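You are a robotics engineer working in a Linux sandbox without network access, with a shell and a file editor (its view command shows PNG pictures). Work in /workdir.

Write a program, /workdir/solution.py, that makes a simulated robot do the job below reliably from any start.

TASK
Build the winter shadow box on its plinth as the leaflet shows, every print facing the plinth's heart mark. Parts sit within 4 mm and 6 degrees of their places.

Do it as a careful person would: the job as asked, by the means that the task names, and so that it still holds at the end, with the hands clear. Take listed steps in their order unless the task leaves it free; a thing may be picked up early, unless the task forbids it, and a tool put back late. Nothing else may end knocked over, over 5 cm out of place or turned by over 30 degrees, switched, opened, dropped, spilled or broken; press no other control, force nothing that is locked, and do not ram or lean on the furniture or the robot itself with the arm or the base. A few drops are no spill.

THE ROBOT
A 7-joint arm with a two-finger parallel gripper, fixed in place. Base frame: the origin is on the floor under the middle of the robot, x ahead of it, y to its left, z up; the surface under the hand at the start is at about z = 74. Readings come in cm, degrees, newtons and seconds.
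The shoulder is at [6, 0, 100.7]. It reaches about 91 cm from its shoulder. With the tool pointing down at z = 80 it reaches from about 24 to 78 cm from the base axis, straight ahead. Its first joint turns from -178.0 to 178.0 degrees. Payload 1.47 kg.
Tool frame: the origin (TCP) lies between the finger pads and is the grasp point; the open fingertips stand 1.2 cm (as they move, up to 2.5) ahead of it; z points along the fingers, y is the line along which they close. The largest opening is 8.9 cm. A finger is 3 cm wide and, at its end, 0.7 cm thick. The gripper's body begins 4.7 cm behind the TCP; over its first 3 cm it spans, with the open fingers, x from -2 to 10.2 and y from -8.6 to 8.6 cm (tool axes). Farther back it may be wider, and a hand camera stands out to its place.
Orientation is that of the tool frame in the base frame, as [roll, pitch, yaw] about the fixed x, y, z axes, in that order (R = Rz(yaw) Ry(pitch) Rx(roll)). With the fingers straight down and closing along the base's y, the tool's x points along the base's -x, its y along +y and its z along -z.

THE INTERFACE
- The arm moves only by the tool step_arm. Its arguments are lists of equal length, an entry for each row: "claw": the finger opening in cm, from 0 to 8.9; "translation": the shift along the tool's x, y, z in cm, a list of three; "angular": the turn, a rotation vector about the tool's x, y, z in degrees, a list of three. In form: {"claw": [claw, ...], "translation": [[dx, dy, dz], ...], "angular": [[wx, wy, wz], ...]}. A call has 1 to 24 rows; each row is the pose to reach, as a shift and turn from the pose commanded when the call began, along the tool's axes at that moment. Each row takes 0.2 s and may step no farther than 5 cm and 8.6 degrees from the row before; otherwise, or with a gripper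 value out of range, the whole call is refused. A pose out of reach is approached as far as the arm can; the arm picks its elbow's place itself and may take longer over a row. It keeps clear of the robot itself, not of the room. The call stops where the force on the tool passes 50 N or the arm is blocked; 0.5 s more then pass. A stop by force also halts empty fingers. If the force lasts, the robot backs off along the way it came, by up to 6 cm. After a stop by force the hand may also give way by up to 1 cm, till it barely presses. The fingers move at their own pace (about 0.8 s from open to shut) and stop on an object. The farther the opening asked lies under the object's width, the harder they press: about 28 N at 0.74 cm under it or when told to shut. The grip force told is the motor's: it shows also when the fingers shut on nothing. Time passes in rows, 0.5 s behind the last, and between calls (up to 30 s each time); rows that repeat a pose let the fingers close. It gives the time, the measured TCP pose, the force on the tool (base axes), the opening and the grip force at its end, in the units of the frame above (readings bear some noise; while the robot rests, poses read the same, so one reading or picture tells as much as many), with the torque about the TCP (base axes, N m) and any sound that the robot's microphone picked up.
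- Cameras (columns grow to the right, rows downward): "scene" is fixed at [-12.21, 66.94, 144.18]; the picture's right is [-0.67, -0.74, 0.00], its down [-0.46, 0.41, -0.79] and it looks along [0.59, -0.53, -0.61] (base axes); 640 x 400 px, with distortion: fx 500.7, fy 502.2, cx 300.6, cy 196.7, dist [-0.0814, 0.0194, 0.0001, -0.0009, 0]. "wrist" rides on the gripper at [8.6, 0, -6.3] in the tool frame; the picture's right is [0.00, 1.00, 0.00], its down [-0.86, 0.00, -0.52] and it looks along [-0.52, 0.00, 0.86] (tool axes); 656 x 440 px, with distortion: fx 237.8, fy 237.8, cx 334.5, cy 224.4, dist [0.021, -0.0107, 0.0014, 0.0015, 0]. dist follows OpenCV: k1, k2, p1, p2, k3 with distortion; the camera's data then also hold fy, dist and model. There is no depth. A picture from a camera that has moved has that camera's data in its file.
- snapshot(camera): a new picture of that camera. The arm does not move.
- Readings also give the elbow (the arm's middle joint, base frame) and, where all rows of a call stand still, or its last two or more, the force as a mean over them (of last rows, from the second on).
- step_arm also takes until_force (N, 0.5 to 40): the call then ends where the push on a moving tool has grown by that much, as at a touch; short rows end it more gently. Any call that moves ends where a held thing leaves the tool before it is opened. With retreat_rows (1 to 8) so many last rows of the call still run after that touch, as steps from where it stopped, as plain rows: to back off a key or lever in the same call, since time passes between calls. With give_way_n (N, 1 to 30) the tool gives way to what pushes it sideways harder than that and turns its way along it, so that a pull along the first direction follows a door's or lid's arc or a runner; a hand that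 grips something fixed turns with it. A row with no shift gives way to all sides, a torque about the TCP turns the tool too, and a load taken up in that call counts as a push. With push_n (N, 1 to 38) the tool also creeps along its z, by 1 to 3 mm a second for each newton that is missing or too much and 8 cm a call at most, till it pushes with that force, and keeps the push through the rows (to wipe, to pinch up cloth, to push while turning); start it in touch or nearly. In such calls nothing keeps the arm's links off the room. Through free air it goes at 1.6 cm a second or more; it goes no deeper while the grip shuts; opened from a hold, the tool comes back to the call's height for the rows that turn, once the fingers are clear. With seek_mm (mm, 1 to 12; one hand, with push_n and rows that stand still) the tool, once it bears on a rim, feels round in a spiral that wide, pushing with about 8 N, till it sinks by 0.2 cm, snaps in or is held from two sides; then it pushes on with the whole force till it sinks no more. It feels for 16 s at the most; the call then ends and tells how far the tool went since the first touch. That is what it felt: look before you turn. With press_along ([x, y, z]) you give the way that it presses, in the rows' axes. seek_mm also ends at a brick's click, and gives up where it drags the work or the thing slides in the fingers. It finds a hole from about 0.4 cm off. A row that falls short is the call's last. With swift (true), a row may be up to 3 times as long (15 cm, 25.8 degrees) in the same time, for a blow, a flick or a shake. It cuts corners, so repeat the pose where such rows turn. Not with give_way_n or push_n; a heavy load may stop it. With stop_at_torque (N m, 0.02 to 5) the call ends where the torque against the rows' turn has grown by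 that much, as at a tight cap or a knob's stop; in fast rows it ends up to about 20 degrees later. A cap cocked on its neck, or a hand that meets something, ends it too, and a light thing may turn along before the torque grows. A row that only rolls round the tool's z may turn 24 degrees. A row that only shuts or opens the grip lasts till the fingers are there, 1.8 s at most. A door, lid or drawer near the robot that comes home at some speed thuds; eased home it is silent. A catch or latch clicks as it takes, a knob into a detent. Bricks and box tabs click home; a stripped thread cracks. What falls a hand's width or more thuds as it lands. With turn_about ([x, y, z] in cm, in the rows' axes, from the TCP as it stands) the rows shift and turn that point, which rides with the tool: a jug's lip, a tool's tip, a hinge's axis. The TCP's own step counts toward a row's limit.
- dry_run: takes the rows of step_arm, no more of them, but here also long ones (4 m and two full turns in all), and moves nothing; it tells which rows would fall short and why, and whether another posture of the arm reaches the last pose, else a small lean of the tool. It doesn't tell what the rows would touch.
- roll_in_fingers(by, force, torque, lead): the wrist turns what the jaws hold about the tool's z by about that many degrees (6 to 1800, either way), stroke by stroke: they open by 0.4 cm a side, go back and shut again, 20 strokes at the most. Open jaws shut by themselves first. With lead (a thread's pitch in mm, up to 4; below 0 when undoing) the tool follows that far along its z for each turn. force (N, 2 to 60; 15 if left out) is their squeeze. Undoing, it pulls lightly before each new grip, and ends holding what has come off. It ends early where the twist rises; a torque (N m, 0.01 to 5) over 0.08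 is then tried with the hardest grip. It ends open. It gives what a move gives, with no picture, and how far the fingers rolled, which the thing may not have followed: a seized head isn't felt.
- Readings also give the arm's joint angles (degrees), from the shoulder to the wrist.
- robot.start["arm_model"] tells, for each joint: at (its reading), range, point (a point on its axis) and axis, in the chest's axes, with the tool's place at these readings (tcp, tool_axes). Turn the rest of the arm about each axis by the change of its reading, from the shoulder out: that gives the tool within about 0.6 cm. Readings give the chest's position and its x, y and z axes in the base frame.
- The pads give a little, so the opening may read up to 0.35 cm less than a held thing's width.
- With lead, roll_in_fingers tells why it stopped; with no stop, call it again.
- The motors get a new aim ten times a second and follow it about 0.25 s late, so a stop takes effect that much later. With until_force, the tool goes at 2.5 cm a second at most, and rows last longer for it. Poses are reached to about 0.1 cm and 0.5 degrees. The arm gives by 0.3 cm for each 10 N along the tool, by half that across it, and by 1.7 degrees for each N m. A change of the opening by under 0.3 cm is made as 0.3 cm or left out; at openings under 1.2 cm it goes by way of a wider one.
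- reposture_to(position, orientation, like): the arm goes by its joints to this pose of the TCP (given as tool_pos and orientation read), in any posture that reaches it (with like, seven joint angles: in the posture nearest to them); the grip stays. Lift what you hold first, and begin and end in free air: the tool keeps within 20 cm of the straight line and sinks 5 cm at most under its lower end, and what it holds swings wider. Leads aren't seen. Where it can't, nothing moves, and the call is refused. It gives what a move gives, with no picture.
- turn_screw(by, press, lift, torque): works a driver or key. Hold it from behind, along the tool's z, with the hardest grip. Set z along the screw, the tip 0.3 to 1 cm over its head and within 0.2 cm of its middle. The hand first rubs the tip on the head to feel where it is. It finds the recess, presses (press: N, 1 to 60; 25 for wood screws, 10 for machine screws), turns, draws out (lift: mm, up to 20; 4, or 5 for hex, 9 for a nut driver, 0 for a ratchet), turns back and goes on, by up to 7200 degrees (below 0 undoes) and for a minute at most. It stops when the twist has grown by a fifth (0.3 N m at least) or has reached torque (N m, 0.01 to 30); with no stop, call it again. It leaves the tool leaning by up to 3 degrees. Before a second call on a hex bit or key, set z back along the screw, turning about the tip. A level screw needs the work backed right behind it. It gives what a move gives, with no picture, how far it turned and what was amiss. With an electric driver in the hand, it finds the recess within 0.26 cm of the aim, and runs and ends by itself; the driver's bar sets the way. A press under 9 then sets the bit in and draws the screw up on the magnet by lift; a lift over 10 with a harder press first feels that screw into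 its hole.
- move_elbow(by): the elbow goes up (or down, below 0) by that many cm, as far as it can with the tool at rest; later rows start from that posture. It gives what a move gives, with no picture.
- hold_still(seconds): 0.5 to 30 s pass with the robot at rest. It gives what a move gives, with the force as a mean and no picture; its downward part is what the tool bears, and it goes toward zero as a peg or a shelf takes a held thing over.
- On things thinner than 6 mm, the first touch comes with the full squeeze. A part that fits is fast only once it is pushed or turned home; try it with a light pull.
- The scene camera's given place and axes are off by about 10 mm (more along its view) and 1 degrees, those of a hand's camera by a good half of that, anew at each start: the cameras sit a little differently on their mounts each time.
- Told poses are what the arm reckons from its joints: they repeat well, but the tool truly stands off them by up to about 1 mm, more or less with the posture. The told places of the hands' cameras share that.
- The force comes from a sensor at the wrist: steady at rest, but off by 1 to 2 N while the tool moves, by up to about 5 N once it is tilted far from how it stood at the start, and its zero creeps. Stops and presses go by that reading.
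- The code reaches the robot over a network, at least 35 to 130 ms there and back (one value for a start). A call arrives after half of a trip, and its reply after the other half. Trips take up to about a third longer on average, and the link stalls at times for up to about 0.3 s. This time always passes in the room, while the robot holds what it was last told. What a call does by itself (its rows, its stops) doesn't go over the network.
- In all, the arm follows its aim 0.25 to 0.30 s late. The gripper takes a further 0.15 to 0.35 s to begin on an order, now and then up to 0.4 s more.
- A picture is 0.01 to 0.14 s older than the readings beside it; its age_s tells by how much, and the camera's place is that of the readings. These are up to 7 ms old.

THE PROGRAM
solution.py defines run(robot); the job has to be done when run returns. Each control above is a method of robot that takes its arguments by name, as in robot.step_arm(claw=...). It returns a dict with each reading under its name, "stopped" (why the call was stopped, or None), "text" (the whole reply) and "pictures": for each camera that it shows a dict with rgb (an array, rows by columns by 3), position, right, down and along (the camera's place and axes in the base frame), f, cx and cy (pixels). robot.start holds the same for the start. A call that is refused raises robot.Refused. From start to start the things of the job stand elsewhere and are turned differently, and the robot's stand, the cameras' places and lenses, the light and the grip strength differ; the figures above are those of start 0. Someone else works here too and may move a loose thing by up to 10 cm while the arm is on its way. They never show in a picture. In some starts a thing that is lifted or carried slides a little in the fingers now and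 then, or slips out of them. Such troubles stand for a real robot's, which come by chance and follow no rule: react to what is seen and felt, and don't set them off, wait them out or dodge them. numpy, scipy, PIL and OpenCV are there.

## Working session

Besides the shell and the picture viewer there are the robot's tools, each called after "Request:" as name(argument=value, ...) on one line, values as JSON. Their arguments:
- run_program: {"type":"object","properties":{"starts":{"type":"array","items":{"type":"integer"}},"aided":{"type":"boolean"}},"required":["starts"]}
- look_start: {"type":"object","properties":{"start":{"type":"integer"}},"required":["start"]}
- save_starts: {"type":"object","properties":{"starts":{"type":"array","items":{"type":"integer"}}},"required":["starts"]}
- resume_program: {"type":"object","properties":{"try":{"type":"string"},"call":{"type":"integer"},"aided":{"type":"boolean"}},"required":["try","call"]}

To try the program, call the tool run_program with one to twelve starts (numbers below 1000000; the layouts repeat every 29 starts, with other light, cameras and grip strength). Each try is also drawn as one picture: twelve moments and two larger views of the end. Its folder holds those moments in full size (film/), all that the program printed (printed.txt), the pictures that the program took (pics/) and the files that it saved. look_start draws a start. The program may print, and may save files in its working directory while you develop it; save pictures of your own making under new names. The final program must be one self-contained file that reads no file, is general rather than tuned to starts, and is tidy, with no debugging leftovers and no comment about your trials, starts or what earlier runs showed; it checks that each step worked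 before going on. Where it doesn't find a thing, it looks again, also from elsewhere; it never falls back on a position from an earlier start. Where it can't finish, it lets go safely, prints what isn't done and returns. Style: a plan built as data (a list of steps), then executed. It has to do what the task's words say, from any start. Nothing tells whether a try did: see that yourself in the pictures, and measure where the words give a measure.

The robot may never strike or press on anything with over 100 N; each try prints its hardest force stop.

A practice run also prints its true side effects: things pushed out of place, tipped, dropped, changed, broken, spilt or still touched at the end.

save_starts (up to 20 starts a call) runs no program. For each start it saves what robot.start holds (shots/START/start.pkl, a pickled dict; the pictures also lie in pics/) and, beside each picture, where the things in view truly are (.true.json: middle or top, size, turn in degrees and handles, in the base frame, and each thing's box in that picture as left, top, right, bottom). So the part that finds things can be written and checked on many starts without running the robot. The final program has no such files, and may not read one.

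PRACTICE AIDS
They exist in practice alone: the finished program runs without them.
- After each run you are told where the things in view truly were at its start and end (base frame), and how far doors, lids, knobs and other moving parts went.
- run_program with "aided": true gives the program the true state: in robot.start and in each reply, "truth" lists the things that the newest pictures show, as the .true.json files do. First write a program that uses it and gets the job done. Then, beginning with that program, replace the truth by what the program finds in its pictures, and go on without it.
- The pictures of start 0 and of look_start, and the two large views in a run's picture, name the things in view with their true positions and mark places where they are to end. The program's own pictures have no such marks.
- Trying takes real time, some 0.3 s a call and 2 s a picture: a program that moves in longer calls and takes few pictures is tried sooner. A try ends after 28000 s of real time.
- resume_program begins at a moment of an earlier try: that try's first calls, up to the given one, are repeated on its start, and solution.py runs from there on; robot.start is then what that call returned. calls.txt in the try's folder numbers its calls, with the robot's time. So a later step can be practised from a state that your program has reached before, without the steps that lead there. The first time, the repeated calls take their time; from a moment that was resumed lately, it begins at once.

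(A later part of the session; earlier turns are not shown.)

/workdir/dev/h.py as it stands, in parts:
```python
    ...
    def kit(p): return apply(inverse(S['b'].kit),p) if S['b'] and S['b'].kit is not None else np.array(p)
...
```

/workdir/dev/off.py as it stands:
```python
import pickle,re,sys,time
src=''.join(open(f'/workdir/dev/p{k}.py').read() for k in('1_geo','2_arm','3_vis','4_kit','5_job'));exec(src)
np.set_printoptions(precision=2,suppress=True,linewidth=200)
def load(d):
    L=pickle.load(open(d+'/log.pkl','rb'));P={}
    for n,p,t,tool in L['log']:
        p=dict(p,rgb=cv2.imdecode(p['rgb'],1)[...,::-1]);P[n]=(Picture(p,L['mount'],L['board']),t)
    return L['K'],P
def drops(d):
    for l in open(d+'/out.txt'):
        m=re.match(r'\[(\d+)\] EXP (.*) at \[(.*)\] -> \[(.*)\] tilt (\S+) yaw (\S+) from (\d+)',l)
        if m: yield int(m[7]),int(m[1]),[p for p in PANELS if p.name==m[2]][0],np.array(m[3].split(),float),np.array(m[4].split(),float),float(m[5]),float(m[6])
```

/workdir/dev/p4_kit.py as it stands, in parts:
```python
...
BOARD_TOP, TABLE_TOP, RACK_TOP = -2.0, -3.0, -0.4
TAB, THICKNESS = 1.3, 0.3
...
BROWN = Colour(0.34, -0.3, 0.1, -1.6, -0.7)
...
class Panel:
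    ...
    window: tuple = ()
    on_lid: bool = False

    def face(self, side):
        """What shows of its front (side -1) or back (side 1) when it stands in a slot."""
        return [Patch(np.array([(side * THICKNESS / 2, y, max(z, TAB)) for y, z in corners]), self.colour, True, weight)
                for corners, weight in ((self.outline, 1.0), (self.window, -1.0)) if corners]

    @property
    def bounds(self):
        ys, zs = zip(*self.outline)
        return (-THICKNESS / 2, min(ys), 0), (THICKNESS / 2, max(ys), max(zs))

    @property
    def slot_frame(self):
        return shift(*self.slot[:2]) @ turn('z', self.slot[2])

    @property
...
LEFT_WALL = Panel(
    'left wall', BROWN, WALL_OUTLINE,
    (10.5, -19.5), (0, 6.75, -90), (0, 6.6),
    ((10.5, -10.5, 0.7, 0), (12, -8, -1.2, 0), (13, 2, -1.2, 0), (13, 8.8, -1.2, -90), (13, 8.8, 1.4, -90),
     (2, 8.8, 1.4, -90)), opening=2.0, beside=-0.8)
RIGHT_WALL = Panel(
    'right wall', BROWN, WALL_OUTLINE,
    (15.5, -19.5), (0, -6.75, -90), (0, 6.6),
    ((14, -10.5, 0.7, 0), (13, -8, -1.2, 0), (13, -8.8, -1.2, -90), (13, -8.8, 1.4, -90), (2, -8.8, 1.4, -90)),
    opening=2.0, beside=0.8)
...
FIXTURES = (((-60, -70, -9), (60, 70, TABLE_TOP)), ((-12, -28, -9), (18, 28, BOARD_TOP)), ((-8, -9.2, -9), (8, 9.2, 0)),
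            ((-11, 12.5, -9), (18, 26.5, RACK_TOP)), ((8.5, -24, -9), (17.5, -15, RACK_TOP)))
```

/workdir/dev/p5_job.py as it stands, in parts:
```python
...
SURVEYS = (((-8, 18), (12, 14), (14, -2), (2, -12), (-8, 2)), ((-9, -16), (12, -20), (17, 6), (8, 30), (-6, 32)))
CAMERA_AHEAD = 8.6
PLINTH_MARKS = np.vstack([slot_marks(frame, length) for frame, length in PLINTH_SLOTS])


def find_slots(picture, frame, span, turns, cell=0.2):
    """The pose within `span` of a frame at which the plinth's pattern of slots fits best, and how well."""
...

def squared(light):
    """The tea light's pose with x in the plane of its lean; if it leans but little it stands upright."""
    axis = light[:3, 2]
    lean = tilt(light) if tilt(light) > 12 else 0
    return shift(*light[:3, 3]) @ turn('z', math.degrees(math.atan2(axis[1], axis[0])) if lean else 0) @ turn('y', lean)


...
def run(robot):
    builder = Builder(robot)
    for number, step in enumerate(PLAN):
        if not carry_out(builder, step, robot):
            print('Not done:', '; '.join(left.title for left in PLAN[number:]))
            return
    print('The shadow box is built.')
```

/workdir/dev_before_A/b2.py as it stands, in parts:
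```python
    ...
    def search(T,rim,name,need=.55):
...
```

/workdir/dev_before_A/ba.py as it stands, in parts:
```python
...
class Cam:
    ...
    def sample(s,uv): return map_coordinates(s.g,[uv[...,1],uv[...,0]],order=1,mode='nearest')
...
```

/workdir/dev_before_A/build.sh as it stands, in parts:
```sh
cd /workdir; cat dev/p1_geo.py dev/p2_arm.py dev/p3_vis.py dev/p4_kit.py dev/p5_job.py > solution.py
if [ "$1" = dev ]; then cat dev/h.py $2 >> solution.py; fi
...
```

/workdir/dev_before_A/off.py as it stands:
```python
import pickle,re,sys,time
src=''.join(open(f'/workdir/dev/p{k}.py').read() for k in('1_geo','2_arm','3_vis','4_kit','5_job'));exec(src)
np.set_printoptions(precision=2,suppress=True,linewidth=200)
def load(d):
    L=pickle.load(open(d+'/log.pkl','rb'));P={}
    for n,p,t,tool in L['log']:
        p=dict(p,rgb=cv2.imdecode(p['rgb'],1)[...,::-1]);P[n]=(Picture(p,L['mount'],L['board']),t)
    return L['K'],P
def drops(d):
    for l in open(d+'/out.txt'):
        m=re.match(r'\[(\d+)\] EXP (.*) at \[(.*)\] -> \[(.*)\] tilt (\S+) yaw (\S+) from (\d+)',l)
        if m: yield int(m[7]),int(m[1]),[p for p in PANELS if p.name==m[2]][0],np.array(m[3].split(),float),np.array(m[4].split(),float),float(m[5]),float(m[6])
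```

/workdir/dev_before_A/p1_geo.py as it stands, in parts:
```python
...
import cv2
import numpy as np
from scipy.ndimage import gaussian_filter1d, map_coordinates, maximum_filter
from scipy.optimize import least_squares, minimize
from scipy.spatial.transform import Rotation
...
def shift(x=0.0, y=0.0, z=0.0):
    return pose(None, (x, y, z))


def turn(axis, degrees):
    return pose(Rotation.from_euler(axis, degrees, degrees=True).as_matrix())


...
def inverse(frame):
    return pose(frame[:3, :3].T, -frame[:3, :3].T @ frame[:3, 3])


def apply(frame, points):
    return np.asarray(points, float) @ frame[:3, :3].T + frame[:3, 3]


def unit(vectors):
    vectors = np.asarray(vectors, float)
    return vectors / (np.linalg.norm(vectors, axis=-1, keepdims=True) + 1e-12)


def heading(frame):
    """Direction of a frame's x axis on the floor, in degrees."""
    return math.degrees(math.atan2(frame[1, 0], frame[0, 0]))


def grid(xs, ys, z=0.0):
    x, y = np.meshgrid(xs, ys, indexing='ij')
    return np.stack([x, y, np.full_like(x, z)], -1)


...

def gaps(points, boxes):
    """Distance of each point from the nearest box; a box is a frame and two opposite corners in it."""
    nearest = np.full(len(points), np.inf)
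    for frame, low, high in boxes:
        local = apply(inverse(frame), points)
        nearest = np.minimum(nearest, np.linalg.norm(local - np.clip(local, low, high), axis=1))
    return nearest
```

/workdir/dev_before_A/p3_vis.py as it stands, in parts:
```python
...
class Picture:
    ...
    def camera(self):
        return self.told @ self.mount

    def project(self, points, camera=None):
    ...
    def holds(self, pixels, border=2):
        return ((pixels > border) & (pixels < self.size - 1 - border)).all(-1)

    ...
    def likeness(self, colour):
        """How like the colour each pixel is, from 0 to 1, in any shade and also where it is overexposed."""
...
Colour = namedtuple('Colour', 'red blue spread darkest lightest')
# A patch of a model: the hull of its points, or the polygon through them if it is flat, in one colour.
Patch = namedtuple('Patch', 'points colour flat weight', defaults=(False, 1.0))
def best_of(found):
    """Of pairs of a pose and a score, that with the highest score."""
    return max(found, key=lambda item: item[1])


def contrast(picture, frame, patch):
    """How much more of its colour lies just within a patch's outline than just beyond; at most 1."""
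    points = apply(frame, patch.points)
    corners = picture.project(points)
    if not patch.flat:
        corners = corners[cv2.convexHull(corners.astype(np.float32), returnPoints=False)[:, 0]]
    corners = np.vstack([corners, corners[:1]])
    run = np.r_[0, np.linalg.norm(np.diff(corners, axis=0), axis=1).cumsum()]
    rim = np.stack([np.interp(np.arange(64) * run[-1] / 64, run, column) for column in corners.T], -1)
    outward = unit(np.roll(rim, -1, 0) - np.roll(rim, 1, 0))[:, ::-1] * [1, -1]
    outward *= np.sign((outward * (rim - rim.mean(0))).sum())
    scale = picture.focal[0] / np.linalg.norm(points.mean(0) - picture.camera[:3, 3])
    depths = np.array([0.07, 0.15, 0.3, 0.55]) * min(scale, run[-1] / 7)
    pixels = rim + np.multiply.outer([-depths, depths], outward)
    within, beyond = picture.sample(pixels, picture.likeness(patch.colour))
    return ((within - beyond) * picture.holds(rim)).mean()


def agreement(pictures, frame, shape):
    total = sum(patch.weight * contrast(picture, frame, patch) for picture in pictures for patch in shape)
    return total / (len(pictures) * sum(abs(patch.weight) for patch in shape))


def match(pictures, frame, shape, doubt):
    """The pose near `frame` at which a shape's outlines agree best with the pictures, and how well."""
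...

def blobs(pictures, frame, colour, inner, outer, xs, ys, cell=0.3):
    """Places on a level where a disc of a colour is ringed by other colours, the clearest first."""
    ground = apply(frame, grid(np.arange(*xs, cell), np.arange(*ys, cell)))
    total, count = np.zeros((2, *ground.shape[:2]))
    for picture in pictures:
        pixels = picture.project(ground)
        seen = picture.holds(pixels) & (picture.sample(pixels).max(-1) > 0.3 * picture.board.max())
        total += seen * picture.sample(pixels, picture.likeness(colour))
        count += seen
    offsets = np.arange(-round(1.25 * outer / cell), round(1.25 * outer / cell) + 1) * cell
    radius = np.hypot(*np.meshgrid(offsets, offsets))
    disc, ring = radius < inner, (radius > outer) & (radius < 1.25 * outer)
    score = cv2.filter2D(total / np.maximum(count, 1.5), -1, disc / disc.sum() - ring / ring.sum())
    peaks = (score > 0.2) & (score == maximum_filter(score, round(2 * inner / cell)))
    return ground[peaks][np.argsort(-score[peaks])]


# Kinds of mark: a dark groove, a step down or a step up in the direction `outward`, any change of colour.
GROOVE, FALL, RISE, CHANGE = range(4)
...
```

```bash
cd /workdir && sed -n '/snowy hills in/,/let_go/p' runs/025_start124/out.txt | cut -c1-260 | head -20; sed -n '90,102p' runs/025_start124/calls.txt | cut -c1-200; sed -n '/snowy hills in/,/==/p' runs/025_start127/out.txt | cut -c1-200;  sed -n '/snowman in/,/==/p' runs/025_start130/out.txt | cut -c1-200
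```

```text
[86] == set the snowy hills in its slot 164.0
[90]   match [-0.06 -0.04 -0.03 -0.    1.23  0.  ] 0.72 | snowy hills panel [ 6.95 19.5   1.94] tilt 0 yaw -90.0
[94] took snowy hills 0.3 yaw -90 pitch 4 [40.7, 46.7, 7.0, 68.8, -2.5, 61.8, -43.5]
[95] BUMP [ 6.71 18.8   0.82] [-0.7  0.7  0.3] 0.3 stopped in row 5: the force on the tool changed by as much as was asked; the commanded pose now lies on the row's line, as far along as the tool got
[97] STOP step_arm stopped in row 24: the held thing left the tool; the commanded pose is now the measured one [ 4.73 14.32  9.37] [-0.6, -0.1, -0.2] 0.0
[97] BUMP [ 4.74 11.9   1.86] [-0.6 -0.1 -0.2] 0.0 stopped in row 24: the held thing left the tool; the commanded pose is now the measured one
[98] TROUBLE carry the snowy hills slipped out
[99] let_go False [ 4.71 14.32 10.6 ] | snowy hills panel [ 5.05 13.4   3.24] tilt 0 yaw -90.0
90 169.2 s snapshot
91 171.2 s step_arm
92 174.4 s step_arm
93 175.8 s step_arm
94 177.4 s step_arm
95 179.0 s step_arm
96 180.8 s step_arm
97 186.2 s step_arm
98 188.0 s step_arm
99 188.1 s snapshot
100 189.4 s step_arm
101 191.0 s step_arm
102 193.0 s step_arm
[85] == set the snowy hills in its slot 167.4
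[89]   match [-0.05 -0.    0.03 -0.    1.22  0.  ] 0.74 | snowy hills panel [ 7.04 19.46  1.92] tilt 0 yaw -90.0
[93] took snowy hills 0.29 yaw -90 pitch 12 [40.7, 50.5, 9.5, 64.6, 1.4, 56.7, -44.6]
[98]   set_down [1.3 0.  0. ] 0 hold [-0.    2.09  8.01] yaw -90 pitch 12
[99]   inhand [-0.05  0.1   0.35] tilt 3
[102]   REGRIP 0.29
[103]   inhand [-0.05  0.19  0.06] tilt 0
[106]   set_down [1.3 0.  0. ] 0 hold [-0.    2.09  7.48] yaw -90 pitch 12
[107]   inhand [-0.03  0.26  0.08] tilt 0
[111]   lower_in [ 0.01 -0.1   0.04] [ 0.3 -2.9  1.8]
[116]   match [-0.    0.11  0.13 -0.    0.34 -0.  ] 0.62 | snowy hills panel [0.58 0.08 2.32] tilt 0 yaw -90.0
[116] == set the tea light in its well 224.2
[18] == set the snowman in its slot 23.2
[23]   match [ 0.11  0.06 -0.1  -0.   -2.12 -0.  ] 0.64 | snowman [-3.   15.47  1.06] tilt 0 yaw -90.0
[27] took snowman 0.3 yaw -90 pitch 0 [32.5, 16.8, 8.9, 122.2, -3.9, 41.2, -46.4]
[28] BUMP [-3.04 14.58  0.78] [-0.1 -0.1  0.3] 0.3 stopped in row 5: the force on the tool changed by as much as was asked; the commanded pose now lies on the row's line, as far along as the tool got
[34]   set_down [-2.7 -3.4 -0. ] 0 hold [-0.   -0.    5.57] yaw -90 pitch 0
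[35]   inhand [-0.05  0.04  0.06] tilt 0
[38]   REGRIP 0.33
[39]   inhand [-0.03  0.13  0.12] tilt 0
[42]   set_down [-2.7 -3.4 -0. ] 0 hold [-0.   -0.    4.88] yaw -90 pitch 0
[43]   inhand [-0.06 -0.01  0.06] tilt 0
[46]   lower_in [ 0.    0.   -0.02] [0.1 0.1 0.4]
[51]   match [ 0.1   0.05 -0.17  0.   -1.37 -0.  ] 0.66 | snowman [-3.41 -3.33  1.46] tilt 0 yaw -90.0
[51] == set the fir tree in its slot 86.8
```

```bash
cd /workdir
cat > dev/f1.py <<'E'
exec(open('/workdir/dev/off.py').read())
def rim_points(corners,count,depth):
    c=np.array(corners+corners[:1],float);run=np.r_[0,np.linalg.norm(np.diff(c,axis=0),axis=1).cumsum()]
    rim=np.stack([np.interp(np.arange(count)*run[-1]/count,run,col) for col in c.T],-1)
    out=unit(np.roll(rim,-1,0)-np.roll(rim,1,0))[:,::-1]*[1,-1];out*=np.sign((out*(rim-rim.mean(0))).sum())
    return np.c_[np.zeros(count),rim-depth*out],np.c_[np.zeros(count),rim+depth*out]
ATT=[turn('z',w)@turn('y',l)@turn('x',r) for w in range(0,360,12) for l,r in [(0,r) for r in range(0,360,15)]+[(l,0) for l in(-90,-70,-50,-30,-15,15,30,50,70,90)]+[(l,r) for l in (-70,-45,45,70) for r in range(45,360,45)]]
def whole(panel):
    return [Patch(np.array([(0,y,z) for y,z in c]),panel.colour,True,w) for c,w in((panel.outline,1.),(panel.window,-1.)) if c]
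def fallen(panel,pictures,kit,place,taken,cell=.4,span=9,N=8):
    mid=np.mean(panel.bounds,0);reach=int(np.linalg.norm(panel.bounds[1]-mid)/cell+3)
    low=np.r_[place[:2]-span,TABLE_TOP];size=(np.r_[2*span,2*span,place[2]+1-TABLE_TOP]/cell).astype(int)+1
    cells=np.stack(np.meshgrid(*[np.arange(-reach,n+reach) for n in size],indexing='ij'),-1)
    vox=apply(kit,low+cell*cells);tot,cnt=np.zeros((2,*vox.shape[:3]),np.float32)
    for p in pictures:
        px=p.project(vox);seen=p.holds(px);tot+=seen*p.sample(px,p.likeness(panel.colour));cnt+=seen
    vol=tot/np.maximum(cnt,2)
    i,o=rim_points(panel.outline,32,.4)
    if panel.window:
        o2,i2=rim_points(panel.window,16,.4);i,o=np.vstack([i,i2]),np.vstack([o,o2])
    best=np.full(size,-1,np.float32);which=np.zeros(size,int)
    for k,A in enumerate(ATT):
        s=np.zeros(size,np.float32)
        for (a,b,c),(d,e,f) in zip(*[(apply(A,q-mid)/cell).round().astype(int)+reach for q in(i,o)]):
            s+=vol[a:a+size[0],b:b+size[1],c:c+size[2]];s-=vol[d:d+size[0],e:e+size[1],f:f+size[2]]
        m=s>best;best[m]=s[m];which[m]=k
    best/=len(i);pk=np.argwhere(best==maximum_filter(best,3));pk=pk[np.argsort(-best[tuple(pk.T)])][:N]
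    return [(kit@shift(*(low+cell*q))@ATT[which[tuple(q)]]@shift(*-mid),best[tuple(q)]) for q in pk]
if __name__=='__main__':
  for d in sys.argv[1:]:
    K,P=load(d)
    for a,b,panel,at,c,tl,yaw in drops(d):
        pics=[P[n][0] for n in sorted(P) if a<n<=b];t=time.time();mid=np.mean(panel.bounds,0)
        C=fallen(panel,pics,K,at+mid,[]);t1=time.time()-t
        R=[match(pics,f@shift(*mid),[q._replace(points=q.points-mid) for q in whole(panel)],(.5,.5,.5,8,8,8)) for f,s in C[:6]]
        k=int(np.argmax([r[1] for r in R]));f,s=R[k];e=apply(inverse(K),f[:3,3])-c
        wrong=[r[1] for r in R if np.linalg.norm(apply(inverse(K),r[0][:3,3])-c)>1]
        print(d[-2:],f'{panel.name:13s}',c,'moved %.1f'%np.linalg.norm((c-at)[:2]),'t',tl,'y',yaw,'| k',k,'c%.2f s%.2f'%(C[k][1],s),e,'tilt %.0f'%np.degrees(np.arccos(f[2,2])),'lean %.0f'%np.degrees(np.arcsin(abs(f[2,0]))),'wrong %.2f'%max(wrong+[0]),'%.0f %.0fs'%(t1,time.time()-t),flush=True)
E
nproc; for s in 87 88 90 91; do python3 dev/f1.py runs/023_start$s > /tmp/f$s.txt 2>&1 & done; wait; cat /tmp/f{87,88,90,91}.txt
```

```text
2
87 snowman       [-2.75  6.05  2.7 ] moved 0.7 t 0.0 y -97.0 | k 0 c0.44 s0.44 [-0.06 -0.03 -0.22] tilt 1 lean 1 wrong 0.17 5 7s
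87 fir tree      [-0.42 15.94 -0.2 ] moved 2.7 t 90.0 y -86.0 | k 0 c0.52 s0.45 [-0.08  0.01  0.13] tilt 89 lean 87 wrong 0.24 5 8s
87 village       [-0.73 11.14  3.2 ] moved 0.6 t 3.0 y -89.0 | k 0 c0.36 s0.38 [-0.01 -0.06 -0.22] tilt 3 lean 1 wrong 0.21 6 8s
87 snowy hills   [ 5.29 17.82  0.01] moved 4.2 t 92.0 y -87.0 | k 0 c0.48 s0.46 [0.02 0.12 0.29] tilt 94 lean 86 wrong 0.22 6 9s
87 night sky     [15.59 18.59  4.11] moved 2.1 t 10.0 y -90.0 | k 0 c0.28 s0.30 [ 0.07 -0.25 -0.42] tilt 11 lean 0 wrong 0.16 7 10s
87 left wall     [ 10.18 -15.19   0.2 ] moved 7.6 t 90.0 y 180.0 | k 0 c0.29 s0.18 [-8.47 11.64 -0.54] tilt 94 lean 86 wrong 0.18 8 10s
87 right wall    [ 15.59 -12.01   4.1 ] moved 0.4 t 26.0 y -90.0 | k 0 c0.27 s0.37 [-0.    0.03 -0.08] tilt 26 lean 0 wrong 0.11 7 10s
87 window frame  [-2.13 13.25  0.4 ] moved 4.3 t 90.0 y -101.0 | k 0 c0.69 s0.47 [-0.07 -0.03  0.11] tilt 89 lean 89 wrong 0.26 11 14s
87 heart topper  [-11.49  24.18  -1.4 ] moved 3.1 t 128.0 y -91.0 | k 0 c0.74 s0.71 [-0.1  -0.05  0.12] tilt 130 lean 50 wrong 0.36 8 11s
87 round topper  [-11.72  16.18  -1.4 ] moved 3.8 t 125.0 y -101.0 | k 0 c0.32 s0.38 [-0.07 -0.06  0.15] tilt 124 lean 55 wrong 0.25 8 11s
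88 snowman       [-2.71  1.88  2.78] moved 0.9 t 0.0 y -96.0 | k 1 c0.38 s0.44 [-0.05 -0.13 -0.28] tilt 1 lean 0 wrong 0.17 5 7s
88 fir tree      [-2.99 22.08  2.58] moved 1.5 t 0.0 y -90.0 | k 0 c0.37 s0.36 [ 0.07 -0.06 -0.28] tilt 0 lean 0 wrong 0.20 5 8s
88 village       [-0.65 13.19  3.08] moved 1.2 t 0.0 y -90.0 | k 0 c0.34 s0.39 [-0.01 -0.03 -0.41] tilt 0 lean 0 wrong 0.23 6 9s
88 snowy hills   [1.36 8.8  3.58] moved 3.2 t 17.0 y -90.0 | k 0 c0.39 s0.43 [ 0.04 -0.12 -0.3 ] tilt 16 lean 0 wrong 0.15 5 8s
88 night sky     [11.29  2.64  0.88] moved 4.4 t 75.0 y -81.0 | k 0 c0.72 s0.78 [ 0.06 -0.05 -0.05] tilt 75 lean 69 wrong 0.47 7 11s
88 left wall     [13.74 -8.75 -0.42] moved 3.5 t 75.0 y -140.0 | k 0 c0.26 s0.21 [-0.75 -8.63  3.57] tilt 86 lean 44 wrong 0.21 7 10s
88 right wall    [15.67  6.56 -0.02] moved 1.0 t 70.0 y -52.0 | k 1 c0.24 s0.20 [-9.3  -3.27 -1.26] tilt 116 lean 48 wrong 0.20 7 10s
88 window frame  [-14.21   1.43  -2.22] moved 7.9 t 103.0 y -93.0 | k 0 c0.57 s0.54 [-0.01 -0.   -0.07] tilt 103 lean 77 wrong 0.27 10 15s
88 heart topper  [-8.7  23.46  0.88] moved 1.4 t 3.0 y -90.0 | k 0 c0.39 s0.38 [ 0.04 -0.08 -0.34] tilt 3 lean 1 wrong 0.32 8 11s
88 round topper  [-8.45 11.26  0.58] moved 1.4 t 0.0 y -90.0 | k 0 c0.45 s0.49 [ 0.02 -0.04 -0.35] tilt 2 lean 1 wrong 0.15 9 11s
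90 snowman       [-2.9 -2.4  2.8] moved 1.0 t 0.0 y -91.0 | k 0 c0.57 s0.48 [ 0.03 -0.05 -0.35] tilt 1 lean 0 wrong 0.17 5 8s
90 fir tree      [-2.67 11.8   1.  ] moved 1.2 t 0.0 y -90.0 | k 0 c0.35 s0.32 [-0.05  0.   -0.36] tilt 1 lean 1 wrong 0.27 5 8s
90 village       [-0.57 12.69  3.1 ] moved 0.7 t 0.0 y -90.0 | k 0 c0.38 s0.39 [-0.05  0.06 -0.38] tilt 0 lean 0 wrong 0.25 7 9s
90 snowy hills   [ 1.34 17.69  3.3 ] moved 1.0 t 0.0 y -90.0 | k 0 c0.39 s0.50 [-0.06  0.08 -0.33] tilt 1 lean 0 wrong 0.25 6 9s
90 night sky     [10.71 -0.23  3.3 ] moved 0.3 t 0.0 y -90.0 | k 0 c0.54 s0.50 [-0.04  0.09 -0.42] tilt 1 lean 0 wrong 0.32 8 11s
90 left wall     [ 4.09 -7.62  5.3 ] moved 0.2 t 0.0 y -180.0 | k 2 c0.22 s0.14 [-4.83  8.88 -5.02] tilt 92 lean 87 wrong 0.14 8 11s
90 right wall    [19.09 -8.44  1.5 ] moved 4.0 t 62.0 y -100.0 | k 2 c0.22 s0.10 [-12.84   6.6    9.22] tilt 72 lean 72 wrong 0.10 8 11s
90 window frame  [-12.78   5.41  -1.9 ] moved 6.4 t 103.0 y -90.0 | k 0 c0.61 s0.55 [ 0.    0.08 -0.01] tilt 103 lean 77 wrong 0.19 10 15s
90 heart topper  [-8.45 23.41  0.9 ] moved 1.4 t 2.0 y -90.0 | k 0 c0.37 s0.43 [-0.1   0.09 -0.37] tilt 3 lean 2 wrong 0.35 9 11s
90 round topper  [-12.38   5.71  -1.8 ] moved 3.9 t 111.0 y -87.0 | k 0 c0.31 s0.32 [ 0.02  0.05 -0.06] tilt 109 lean 71 wrong 0.20 7 8s
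91 snowman       [-2.87  6.88  2.8 ] moved 1.6 t 0.0 y -94.0 | k 0 c0.48 s0.48 [-0.03 -0.01 -0.39] tilt 0 lean 0 wrong 0.17 5 8s
91 fir tree      [-2.97 10.08  1.  ] moved 1.0 t 0.0 y -90.0 | k 0 c0.40 s0.33 [ 0.01 -0.03 -0.37] tilt 0 lean 0 wrong 0.29 5 8s
91 village       [-0.87  8.78  3.4 ] moved 2.8 t 16.0 y -90.0 | k 0 c0.40 s0.38 [-0.01 -0.03 -0.39] tilt 15 lean 0 wrong 0.25 6 8s
91 snowy hills   [1.23 8.88 3.6 ] moved 3.3 t 16.0 y -90.0 | k 0 c0.39 s0.42 [-0.03 -0.05 -0.36] tilt 16 lean 0 wrong 0.19 5 8s
91 night sky     [14.62 -0.02  3.3 ] moved 0.3 t 0.0 y -90.0 | k 0 c0.31 s0.38 [ 0.09  0.04 -0.45] tilt 0 lean 0 wrong 0.27 7 9s
91 left wall     [  4.42 -13.52  -0.4 ] moved 6.2 t 86.0 y -179.0 | k 0 c0.26 s0.20 [-5.12 12.2   0.42] tilt 89 lean 88 wrong 0.20 7 10s
91 right wall    [15.43  1.98 -1.  ] moved 5.7 t 90.0 y 179.0 | k 0 c0.24 s0.19 [-9.29  1.1  -0.79] tilt 113 lean 49 wrong 0.19 8 10s
91 window frame  [-1.27 17.88  0.4 ] moved 5.3 t 90.0 y -94.0 | k 0 c0.65 s0.45 [-0.09  0.04 -0.06] tilt 89 lean 86 wrong 0.26 10 15s
91 heart topper  [-8.37 23.58  1.1 ] moved 4.4 t 69.0 y -92.0 | k 0 c0.46 s0.44 [-0.04  0.09 -0.33] tilt 67 lean 1 wrong 0.42 8 11s
91 round topper  [-8.57  9.98  0.6 ] moved 0.1 t 0.0 y -90.0 | k 0 c0.50 s0.46 [-0.05  0.03 -0.36] tilt 1 lean 1 wrong 0.21 9 11s
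```

```bash
cd /workdir && cat > /tmp/w.py <<'E'
exec(open('/workdir/dev/off.py').read())
rows=[]
for d,name in(('runs/023_start90','left wall'),('runs/023_start90','right wall'),('runs/023_start88','left wall')):
    K,P=load(d)
    for a,b,panel,at,c,tl,yaw in drops(d):
        if panel.name!=name: continue
        pics=[P[n][0] for n in sorted(P) if a<n<=b];r1=[];r2=[]
        for p in pics:
            u,v=p.project(apply(K,c)).astype(int);u=np.clip(u,110,546);v=np.clip(v,100,340)
            r1.append(p.rgb[v-100:v+100,u-110:u+110]);r2.append(np.repeat(p.likeness(BROWN)[v-100:v+100,u-110:u+110,None]*255,3,2))
        rows+=[np.hstack(r1),np.hstack(r2)]
cv2.imwrite('v/a.png',np.vstack(rows)[...,::-1].astype(np.uint8))
E
python3 /tmp/w.py
```

```text
(no output)
```

View /workdir/v/a.png

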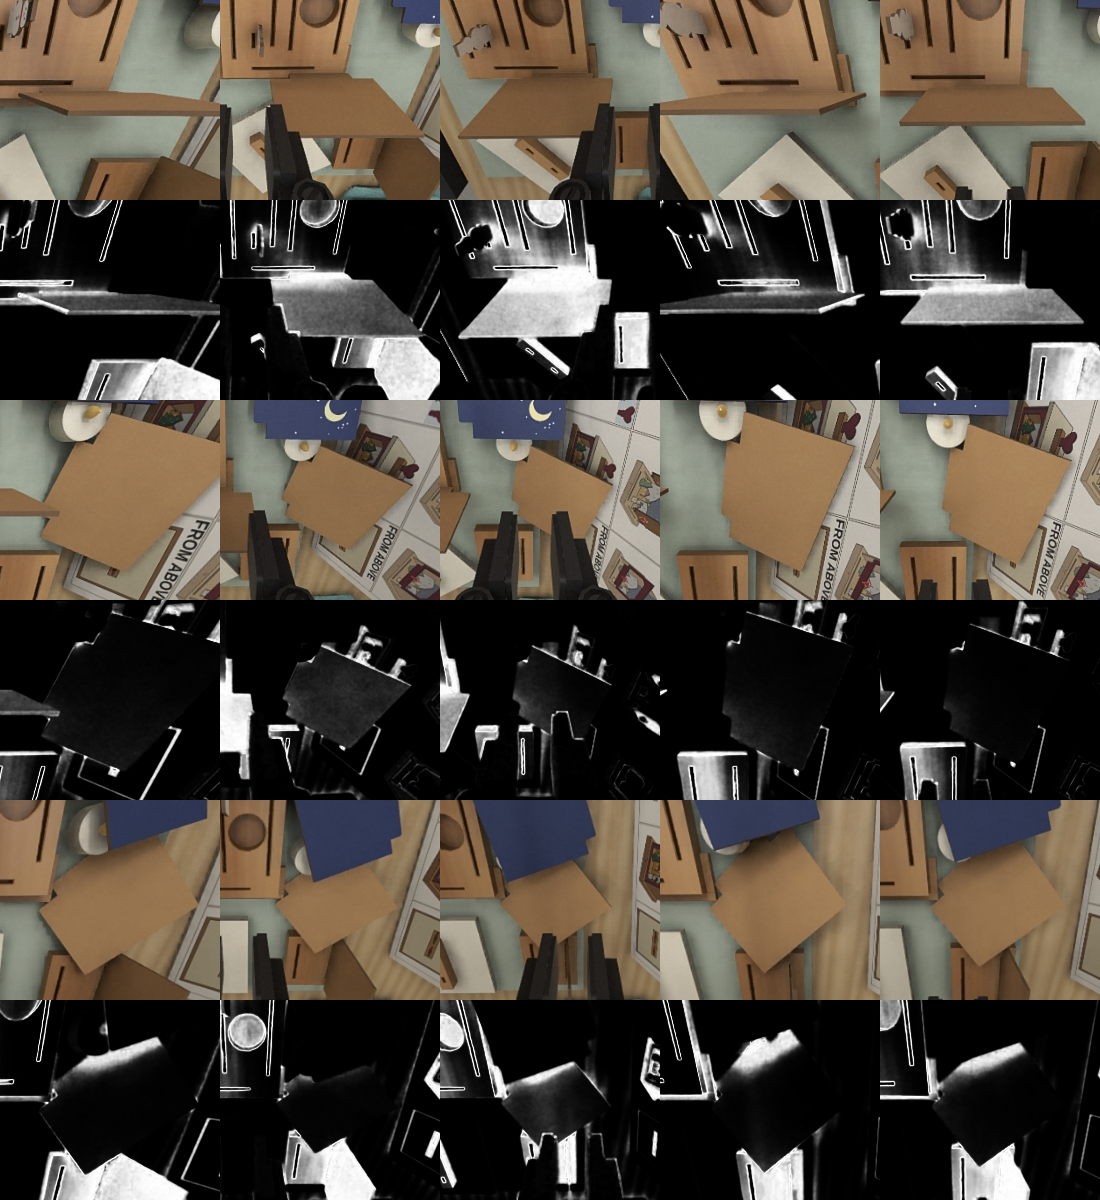

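```bash
cd /workdir && cat > /tmp/w.py <<'E'
exec(open('/workdir/dev/off.py').read())
import glob
def col(p,pts):
    px=p.project(pts);c=p.sample(px[p.holds(px)])+4
    if len(c)<5: return np.full(3,np.nan)
    g=np.log(c/(p.board+4));return np.median(np.c_[g[:,0]-g[:,1],g[:,2]-g[:,1],g[:,1]],0)
face=lambda s:np.array([(s*.15,y,z) for y in np.arange(-4,4.1) for z in np.arange(5,9.5)])
for d in sorted(glob.glob('runs/025*'))+glob.glob('runs/021*')[:6]:
    if d.endswith('124'): continue
    K,P=load(d);L=open(d+'/out.txt').read();n=[int(x) for x in re.findall(r'\[(\d+)\] == set the (?:left|right|window)',L)]
    A=[P[k][0] for k in sorted(P) if n[0]<k<=n[1]];B=[P[k][0] for k in sorted(P) if n[1]<k<=n[2]]
    st=K@shift(10.5,-19.5,-1.7);seat=K@LEFT_WALL.slot_frame@shift(z=-1.3);seat2=K@RIGHT_WALL.slot_frame@shift(z=-1.3)
    print(d[-3:],'station',col(A[0],apply(st,face(-1))),'seatL',col(A[-1],apply(seat,face(-1))),'seatR',col(B[-1],apply(seat2,face(-1))),'plinth',col(P[sorted(P)[1]][0],apply(K,grid(np.arange(-2.6,0,1.4),np.arange(-5,5.)).reshape(-1,3))),'rack',col(A[0],apply(K,grid([9,9.5,9.8],np.arange(-23,-16.),-.4).reshape(-1,3))))
E
python3 /tmp/w.py
```

```text
117 station [ 0.33 -0.3  -0.8 ] seatL [ 0.35 -0.31 -0.61] seatR [ 0.33 -0.28 -0.65] plinth [ 0.36 -0.3  -0.53] rack [ 0.38 -0.29 -1.03]
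118 station [ 0.33 -0.31 -0.69] seatL [ 0.36 -0.31 -0.59] seatR [ 0.33 -0.28 -0.69] plinth [ 0.36 -0.31 -0.42] rack [ 0.37 -0.31 -0.97]
119 station [ 0.33 -0.31 -0.64] seatL [ 0.36 -0.31 -0.56] seatR [ 0.33 -0.28 -0.61] plinth [ 0.37 -0.32 -0.52] rack [ 0.36 -0.31 -0.91]
122 station [ 0.32 -0.31 -0.69] seatL [ 0.35 -0.31 -0.52] seatR [ 0.33 -0.29 -0.71] plinth [ 0.36 -0.32 -0.47] rack [ 0.38 -0.33 -0.97]
123 station [ 0.33 -0.31 -0.64] seatL [ 0.35 -0.29 -0.61] seatR [ 0.33 -0.28 -0.75] plinth [ 0.36 -0.3  -0.5 ] rack [ 0.37 -0.31 -0.94]
127 station [ 0.32 -0.31 -0.79] seatL [ 0.34 -0.32 -0.48] seatR [ 0.33 -0.29 -0.73] plinth [ 0.38 -0.31 -0.44] rack [ 0.38 -0.31 -1.  ]
129 station [ 0.31 -0.32 -0.74] seatL [ 0.35 -0.32 -0.58] seatR [ 0.33 -0.28 -0.66] plinth [ 0.37 -0.31 -0.49] rack [ 0.37 -0.31 -0.96]
130 station [ 0.31 -0.31 -0.76] seatL [ 0.36 -0.31 -0.59] seatR [ 0.33 -0.28 -0.71] plinth [ 0.36 -0.3  -0.53] rack [ 0.37 -0.3  -0.99]
138 station [ 0.31 -0.33 -0.91] seatL [ 0.35 -0.32 -0.6 ] seatR [ 0.33 -0.27 -0.68] plinth [ 0.37 -0.3  -0.44] rack [ 0.38 -0.32 -1.15]
142 station [ 0.31 -0.3  -0.81] seatL [ 0.35 -0.31 -0.54] seatR [ 0.32 -0.28 -0.7 ] plinth [ 0.36 -0.3  -0.46] rack [ 0.37 -0.31 -1.01]
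144 station [ 0.32 -0.3  -0.67] seatL [ 0.36 -0.33 -0.57] seatR [ 0.34 -0.28 -0.66] plinth [ 0.37 -0.29 -0.39] rack [ 0.37 -0.31 -0.91]
104 station [ 0.32 -0.32 -0.73] seatL [ 0.36 -0.32 -0.59] seatR [ 0.34 -0.29 -0.85] plinth [ 0.37 -0.31 -0.53] rack [ 0.38 -0.32 -0.97]
t85 station [ 0.33 -0.31 -0.67] seatL [ 0.35 -0.31 -0.47] seatR [ 0.33 -0.28 -0.71] plinth [ 0.36 -0.3  -0.42] rack [ 0.36 -0.32 -0.9 ]
t73 station [ 0.32 -0.3  -0.78] seatL [ 0.35 -0.31 -0.59] seatR [ 0.33 -0.28 -0.64] plinth [ 0.36 -0.29 -0.48] rack [ 0.37 -0.29 -1.02]
t82 station [ 0.31 -0.32 -0.73] seatL [ 0.34 -0.31 -0.61] seatR [ 0.33 -0.28 -0.64] plinth [ 0.36 -0.3  -0.49] rack [ 0.36 -0.32 -0.97]
t72 station [ 0.31 -0.3  -0.78] seatL [ 0.35 -0.32 -0.64] seatR [ 0.33 -0.28 -0.7 ] plinth [ 0.37 -0.31 -0.5 ] rack [ 0.36 -0.3  -0.99]Traceback (most recent call last):
  File "/tmp/w.py", line 11, in <module>
    A=[P[k][0] for k in sorted(P) if n[0]<k<=n[1]];B=[P[k][0] for k in sorted(P) if n[1]<k<=n[2]]
                                     ~^^^
IndexError: list index out of range
```

```bash
cd /workdir && python3 - <<'E'
def sub(s,a,b):
    assert s.count(a)==1,(s.count(a),a);return s.replace(a,b)
p='dev/p1_geo.py';s=open(p).read()
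s=sub(s,'''def gaps(points, boxes):''','''def lattice(*axes):
    return np.stack(np.meshgrid(*axes, indexing='ij'), -1)


def box_points(low, high, spacing=0.9):
    return lattice(*(np.linspace(a, b, math.ceil((b - a) / spacing) + 1) for a, b in zip(low, high))).reshape(-1, 3)


def rim_of(corners, count):
    """Points spread evenly round a plane polygon, the outward direction at each, and its length."""
    corners = np.vstack([corners, corners[:1]])
    run = np.r_[0, np.linalg.norm(np.diff(corners, axis=0), axis=1).cumsum()]
    rim = np.stack([np.interp(np.arange(count) * run[-1] / count, run, column) for column in corners.T], -1)
    outward = unit(np.roll(rim, -1, 0) - np.roll(rim, 1, 0))[:, ::-1] * [1, -1]
    return rim, outward * np.sign((outward * (rim - rim.mean(0))).sum()), run[-1]


def gaps(points, boxes):''')
s=sub(s,'''def grid(xs, ys, z=0.0):
    x, y = np.meshgrid(xs, ys, indexing='ij')
    return np.stack([x, y, np.full_like(x, z)], -1)
''','''def grid(xs, ys, z=0.0):
    return lattice(xs, ys, [z])[:, :, 0]
''')
open(p,'w').write(s)

p='dev/p3_vis.py';s=open(p).read()
a=s.index('def contrast(');b=s.index('def agreement(')
s=s[:a]+'''def contrast(picture, frame, patch):
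    """How much more of its colour lies just within a patch's outline than just beyond; at most 1."""
    eye = apply(inverse(frame), picture.camera[:3, 3])
    if patch.flat:
        corners = picture.project(apply(frame, patch.points * (np.sign(eye[0]), 1, 1)))
    else:
        corners = picture.project(apply(frame, patch.points))
        corners = corners[cv2.convexHull(corners.astype(np.float32), returnPoints=False)[:, 0]]
    rim, outward, length = rim_of(corners, 64)
    scale = picture.focal[0] / np.linalg.norm(patch.points.mean(0) - eye)
    depths = np.array([0.07, 0.15, 0.3, 0.55]) * min(scale, length / 7)
    pixels = rim + np.multiply.outer([-depths, depths], outward)
    within, beyond = picture.sample(pixels, picture.likeness(patch.colour))
    return ((within - beyond) * picture.holds(rim)).mean()


'''+s[b:]
s=sub(s,"# A patch of a model: the hull of its points, or the polygon through them if it is flat, in one colour.",
"# A patch of a model, in one colour: the hull of its points or, if it is flat, the polygon through them\n# on that side of the plane x = 0 on which the camera is.")
a=s.index('def blobs(');b=s.index('# Kinds of mark')
s=s[:a]+'''def colouring(pictures, points, colour):
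    """How like a colour some points look, as a mean over the pictures that show them."""
    total, count = np.zeros((2, *points.shape[:-1]), np.float32)
    for picture in pictures:
        pixels = picture.project(points)
        seen = picture.holds(pixels) & (picture.sample(pixels, picture.rgb.max(-1)) > DARKEST * picture.board.max())
        total += seen * picture.sample(pixels, picture.likeness(colour))
        count += seen
    return total / np.maximum(count, 1.5)


def blobs(pictures, frame, colour, inner, outer, xs, ys, cell=0.3):
    """Places on a level where a disc of a colour is ringed by other colours, the clearest first."""
    ground = apply(frame, grid(np.arange(*xs, cell), np.arange(*ys, cell)))
    offsets = np.arange(-round(1.25 * outer / cell), round(1.25 * outer / cell) + 1) * cell
    radius = np.hypot(*np.meshgrid(offsets, offsets))
    disc, ring = radius < inner, (radius > outer) & (radius < 1.25 * outer)
    score = cv2.filter2D(colouring(pictures, ground, colour, 0.3), -1, disc / disc.sum() - ring / ring.sum())
    peaks = (score > 0.2) & (score == maximum_filter(score, round(2 * inner / cell)))
    return ground[peaks][np.argsort(-score[peaks])]


def sweep(pictures, frame, extent, shape, attitudes, cell=0.4):
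    """Tries a flat shape in some attitudes all through a box; gives the poses that fit, the best first."""
    inner, outer = [], []
    for patch in shape:
        rim, outward, _ = rim_of(patch.points[:, 1:], 32)
        inner += [(0, *point) for point in rim - cell * patch.weight * outward]
        outer += [(0, *point) for point in rim + cell * patch.weight * outward]
    border, size = math.ceil(np.linalg.norm(outer, axis=1).max() / cell), (np.array(extent) / cell).astype(int)
    cells = lattice(*(np.arange(-border, count + border) for count in size))
    volume = sliding_window_view(colouring(pictures, apply(frame, cell * cells), shape[0].colour), size)
    best, which = np.full(size, -np.inf), np.zeros(size, int)
    for index, attitude in enumerate(attitudes):
        within, beyond = (np.rint(apply(attitude, ring) / cell).astype(int) + border for ring in (inner, outer))
        score = volume[tuple(within.T)].sum(0) - volume[tuple(beyond.T)].sum(0)
        which[score > best], best = index, np.maximum(score, best)
    peaks = sorted(map(tuple, np.argwhere(best == maximum_filter(best, 3))), key=lambda peak: -best[peak])
    return [frame @ shift(*(cell * np.array(peak))) @ attitudes[which[peak]] for peak in peaks[:40]]


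'''+s[b:]
s=sub(s,"def colouring(pictures, points, colour):","def colouring(pictures, points, colour, darkest=0.0):")
s=sub(s,"> DARKEST * picture","> darkest * picture")
s=sub(s,'''as a mean over the pictures that show them."""''','''as a mean over the pictures that show them brightly enough."""''')
open(p,'w').write(s)
p='dev/p1_geo.py';s=open(p).read()
s=sub(s,"import numpy as np\n","import numpy as np\nfrom numpy.lib.stride_tricks import sliding_window_view\n")
open(p,'w').write(s)

p='dev/p4_kit.py';s=open(p).read()
a=s.index('    def face(self, side)');b=s.index('    @property\n    def bounds')
s=s[:a]+'''    def shape(self, hidden=0.0):
        """Its face about its middle, without the lowest part that a slot hides."""
        return [Patch(np.array([(THICKNESS / 2, y, max(z, hidden)) for y, z in corners]) - self.middle[:3, 3],
                      self.colour, True, weight)
                for corners, weight in ((self.outline, 1.0), (self.window, -1.0)) if corners]

    @property
    def middle(self):
        return shift(*np.mean(self.bounds, axis=0))

'''+s[b:]
open(p,'w').write(s)

p='dev/p5_job.py';s=open(p).read()
s=sub(s,'''def squared(light):''','''def panel_near(panel, pictures, corner, extent, yaw, taken):
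    """The pose at which a panel lies within a box, and how well the pictures agree; none within the boxes `taken`."""
    attitudes = [turn('z', yaw + way) @ turn('y', lean) @ turn('x', roll)
                 for way in range(-84, 90, 12) for lean, roll in FALLS]
    rough = sweep(pictures, corner, extent, panel.shape(), attitudes)
    rough = [frame for frame in rough if gaps(frame[None, :3, 3], taken)[0] > 0.2] or rough
    frame, score = best_of(match(pictures, frame, panel.shape(), (0.5, 0.5, 0.5, 8, 8, 8)) for frame in rough[:6])
    return frame @ inverse(panel.middle), score


def squared(light):''')
s=sub(s,"CAMERA_AHEAD = 8.6\n","""CAMERA_AHEAD = 8.6
# How a panel may come to rest: leaning over by one angle, rolled in its plane by another.
FALLS = ([(0, roll) for roll in range(0, 360, 15)] + [(lean, 0) for lean in (-90, -30, -15, 15, 30, 90)]
         + [(lean, roll) for lean in (-70, -48, 48, 70) for roll in range(0, 360, 45)])
""")
open(p,'w').write(s)
E
cat > dev/f2.py <<'E'
exec(open('/workdir/dev/off.py').read())
import dataclasses
for d in sys.argv[2:]:
    K,P=load(d)
    for a,b,panel,at,c,tl,yaw in drops(d):
        if sys.argv[1]!='all' and not re.search(sys.argv[1],panel.name): continue
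        if 'wall' in panel.name: panel=dataclasses.replace(panel,colour=Colour(0.33,-0.3,0.1,-1.6,0.1))
        pics=[P[n][0] for n in sorted(P) if a<n<=b];t=time.time()
        f,s=panel_near(panel,pics,K@shift(at[0]-9,at[1]-9,-3),(18,18,at[2]+panel.middle[2,3]+4),-45*('wall' in panel.name),[(K,l,h) for l,h in FIXTURES[:2]]);f=f@panel.middle
        print(d[-2:],f'{panel.name:13s}',c,'t',tl,'y',yaw,'| s%.2f'%s,apply(inverse(K),f[:3,3])-c,'tilt %.0f'%np.degrees(np.arccos(f[2,2])),'lean %.0f'%np.degrees(np.arcsin(abs(f[2,0]))),'head %.0f'%(heading(f)-90),'%.0fs'%(time.time()-t),flush=True)
E
python3 dev/f2.py all runs/023_start{87,88} > /tmp/f1.txt 2>&1 & python3 dev/f2.py all runs/023_start{90,91} > /tmp/f2.txt 2>&1; wait; cat /tmp/f1.txt /tmp/f2.txt
```

```text
87 snowman       [-2.75  6.05  2.7 ] t 0.0 y -97.0 | s0.47 [-0.07  0.04  0.02] tilt 0 lean 0 head -98 3s
87 fir tree      [-0.42 15.94 -0.2 ] t 90.0 y -86.0 | s0.45 [-0.07  0.   -0.02] tilt 89 lean 86 head -157 3s
87 village       [-0.73 11.14  3.2 ] t 3.0 y -89.0 | s0.38 [-0.   -0.03  0.04] tilt 3 lean 1 head -89 3s
87 snowy hills   [ 5.29 17.82  0.01] t 92.0 y -87.0 | s0.46 [0.01 0.12 0.15] tilt 94 lean 86 head -258 3s
87 night sky     [15.59 18.59  4.11] t 10.0 y -90.0 | s0.29 [-0.03 -0.03  0.05] tilt 11 lean 0 head -90 4s
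87 left wall     [ 10.18 -15.19   0.2 ] t 90.0 y 180.0 | s0.44 [ 0.04 -0.08 -0.18] tilt 91 lean 71 head -88 4s
87 right wall    [ 15.59 -12.01   4.1 ] t 26.0 y -90.0 | s0.47 [-5.69 -3.14 -4.15] tilt 90 lean 71 head -89 5s
87 window frame  [-2.13 13.25  0.4 ] t 90.0 y -101.0 | s0.47 [-0.07 -0.03 -0.04] tilt 89 lean 89 head -159 7s
87 heart topper  [-11.49  24.18  -1.4 ] t 128.0 y -91.0 | s0.71 [-0.   -0.05 -0.01] tilt 130 lean 50 head -90 4s
87 round topper  [-11.72  16.18  -1.4 ] t 125.0 y -101.0 | s0.38 [ 0.02 -0.07  0.02] tilt 124 lean 55 head -94 4s
88 snowman       [-2.71  1.88  2.78] t 0.0 y -96.0 | s0.34 [-0.09 -0.   -0.44] tilt 177 lean 2 head -97 3s
88 fir tree      [-2.99 22.08  2.58] t 0.0 y -90.0 | s0.36 [ 0.06 -0.02 -0.04] tilt 0 lean 0 head -91 3s
88 village       [-0.65 13.19  3.08] t 0.0 y -90.0 | s0.39 [-0.02  0.02 -0.17] tilt 0 lean 0 head -90 3s
88 snowy hills   [1.36 8.8  3.58] t 17.0 y -90.0 | s0.45 [ 0.02 -0.05 -0.04] tilt 16 lean 0 head -90 3s
88 night sky     [11.29  2.64  0.88] t 75.0 y -81.0 | s0.77 [ 0.03 -0.09 -0.2 ] tilt 75 lean 69 head -39 4s
88 left wall     [13.74 -8.75 -0.42] t 75.0 y -140.0 | s0.31 [ 0.06 -0.16 -0.15] tilt 74 lean 74 head -140 3s
88 right wall    [15.67  6.56 -0.02] t 70.0 y -52.0 | s0.59 [ 0.04 -0.07 -0.32] tilt 71 lean 66 head -86 4s
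88 window frame  [-14.21   1.43  -2.22] t 103.0 y -93.0 | s0.54 [ 0.03  0.   -0.2 ] tilt 103 lean 77 head 89 6s
88 heart topper  [-8.7  23.46  0.88] t 3.0 y -90.0 | s0.38 [ 0.01 -0.04 -0.08] tilt 3 lean 2 head -90 4s
88 round topper  [-8.45 11.26  0.58] t 0.0 y -90.0 | s0.49 [ 0.01 -0.   -0.08] tilt 2 lean 1 head -90 4s
90 snowman       [-2.9 -2.4  2.8] t 0.0 y -91.0 | s0.48 [ 0.04  0.01 -0.11] tilt 1 lean 1 head -92 3s
90 fir tree      [-2.67 11.8   1.  ] t 0.0 y -90.0 | s0.36 [-0.06  0.05 -0.09] tilt 0 lean 0 head -90 3s
90 village       [-0.57 12.69  3.1 ] t 0.0 y -90.0 | s0.40 [-0.05  0.11 -0.13] tilt 0 lean 0 head -90 3s
90 snowy hills   [ 1.34 17.69  3.3 ] t 0.0 y -90.0 | s0.52 [-0.06  0.14 -0.07] tilt 1 lean 0 head -90 3s
90 night sky     [10.71 -0.23  3.3 ] t 0.0 y -90.0 | s0.50 [-0.07  0.14 -0.15] tilt 0 lean 0 head -90 4s
90 left wall     [ 4.09 -7.62  5.3 ] t 0.0 y -180.0 | s0.36 [ 0.08 -0.04 -0.09] tilt 179 lean 1 head -180 4s
90 right wall    [19.09 -8.44  1.5 ] t 62.0 y -100.0 | s0.60 [ 0.09  0.1  -0.19] tilt 61 lean 58 head -77 4s
90 window frame  [-12.78   5.41  -1.9 ] t 103.0 y -90.0 | s0.55 [ 0.04  0.08 -0.18] tilt 103 lean 77 head 90 8s
90 heart topper  [-8.45 23.41  0.9 ] t 2.0 y -90.0 | s0.43 [-0.09  0.14 -0.1 ] tilt 2 lean 1 head -90 4s
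90 round topper  [-12.38   5.71  -1.8 ] t 111.0 y -87.0 | s0.32 [ 0.07  0.05 -0.19] tilt 109 lean 71 head -94 3s
91 snowman       [-2.87  6.88  2.8 ] t 0.0 y -94.0 | s0.49 [-0.02  0.05 -0.13] tilt 1 lean 0 head -96 3s
91 fir tree      [-2.97 10.08  1.  ] t 0.0 y -90.0 | s0.34 [-0.    0.04 -0.12] tilt 1 lean 1 head -91 3s
91 village       [-0.87  8.78  3.4 ] t 16.0 y -90.0 | s0.38 [-0.    0.01 -0.14] tilt 15 lean 0 head -90 3s
91 snowy hills   [1.23 8.88 3.6 ] t 16.0 y -90.0 | s0.42 [-0.05  0.03 -0.09] tilt 16 lean 0 head -90 3s
91 night sky     [14.62 -0.02  3.3 ] t 0.0 y -90.0 | s0.40 [ 0.04  0.02 -0.16] tilt 0 lean 0 head -90 3s
91 left wall     [  4.42 -13.52  -0.4 ] t 86.0 y -179.0 | s0.46 [ 0.05 -0.05 -0.22] tilt 86 lean 85 head -132 3s
91 right wall    [15.43  1.98 -1.  ] t 90.0 y 179.0 | s0.65 [ 0.   -0.08 -0.41] tilt 90 lean 82 head 86 4s
91 window frame  [-1.27 17.88  0.4 ] t 90.0 y -94.0 | s0.45 [-0.1   0.03 -0.2 ] tilt 89 lean 86 head -172 6s
91 heart topper  [-8.37 23.58  1.1 ] t 69.0 y -92.0 | s0.44 [-0.04  0.08 -0.05] tilt 68 lean 1 head -92 3s
91 round topper  [-8.57  9.98  0.6 ] t 0.0 y -90.0 | s0.46 [-0.07  0.07 -0.09] tilt 2 lean 2 head -90 4s
```

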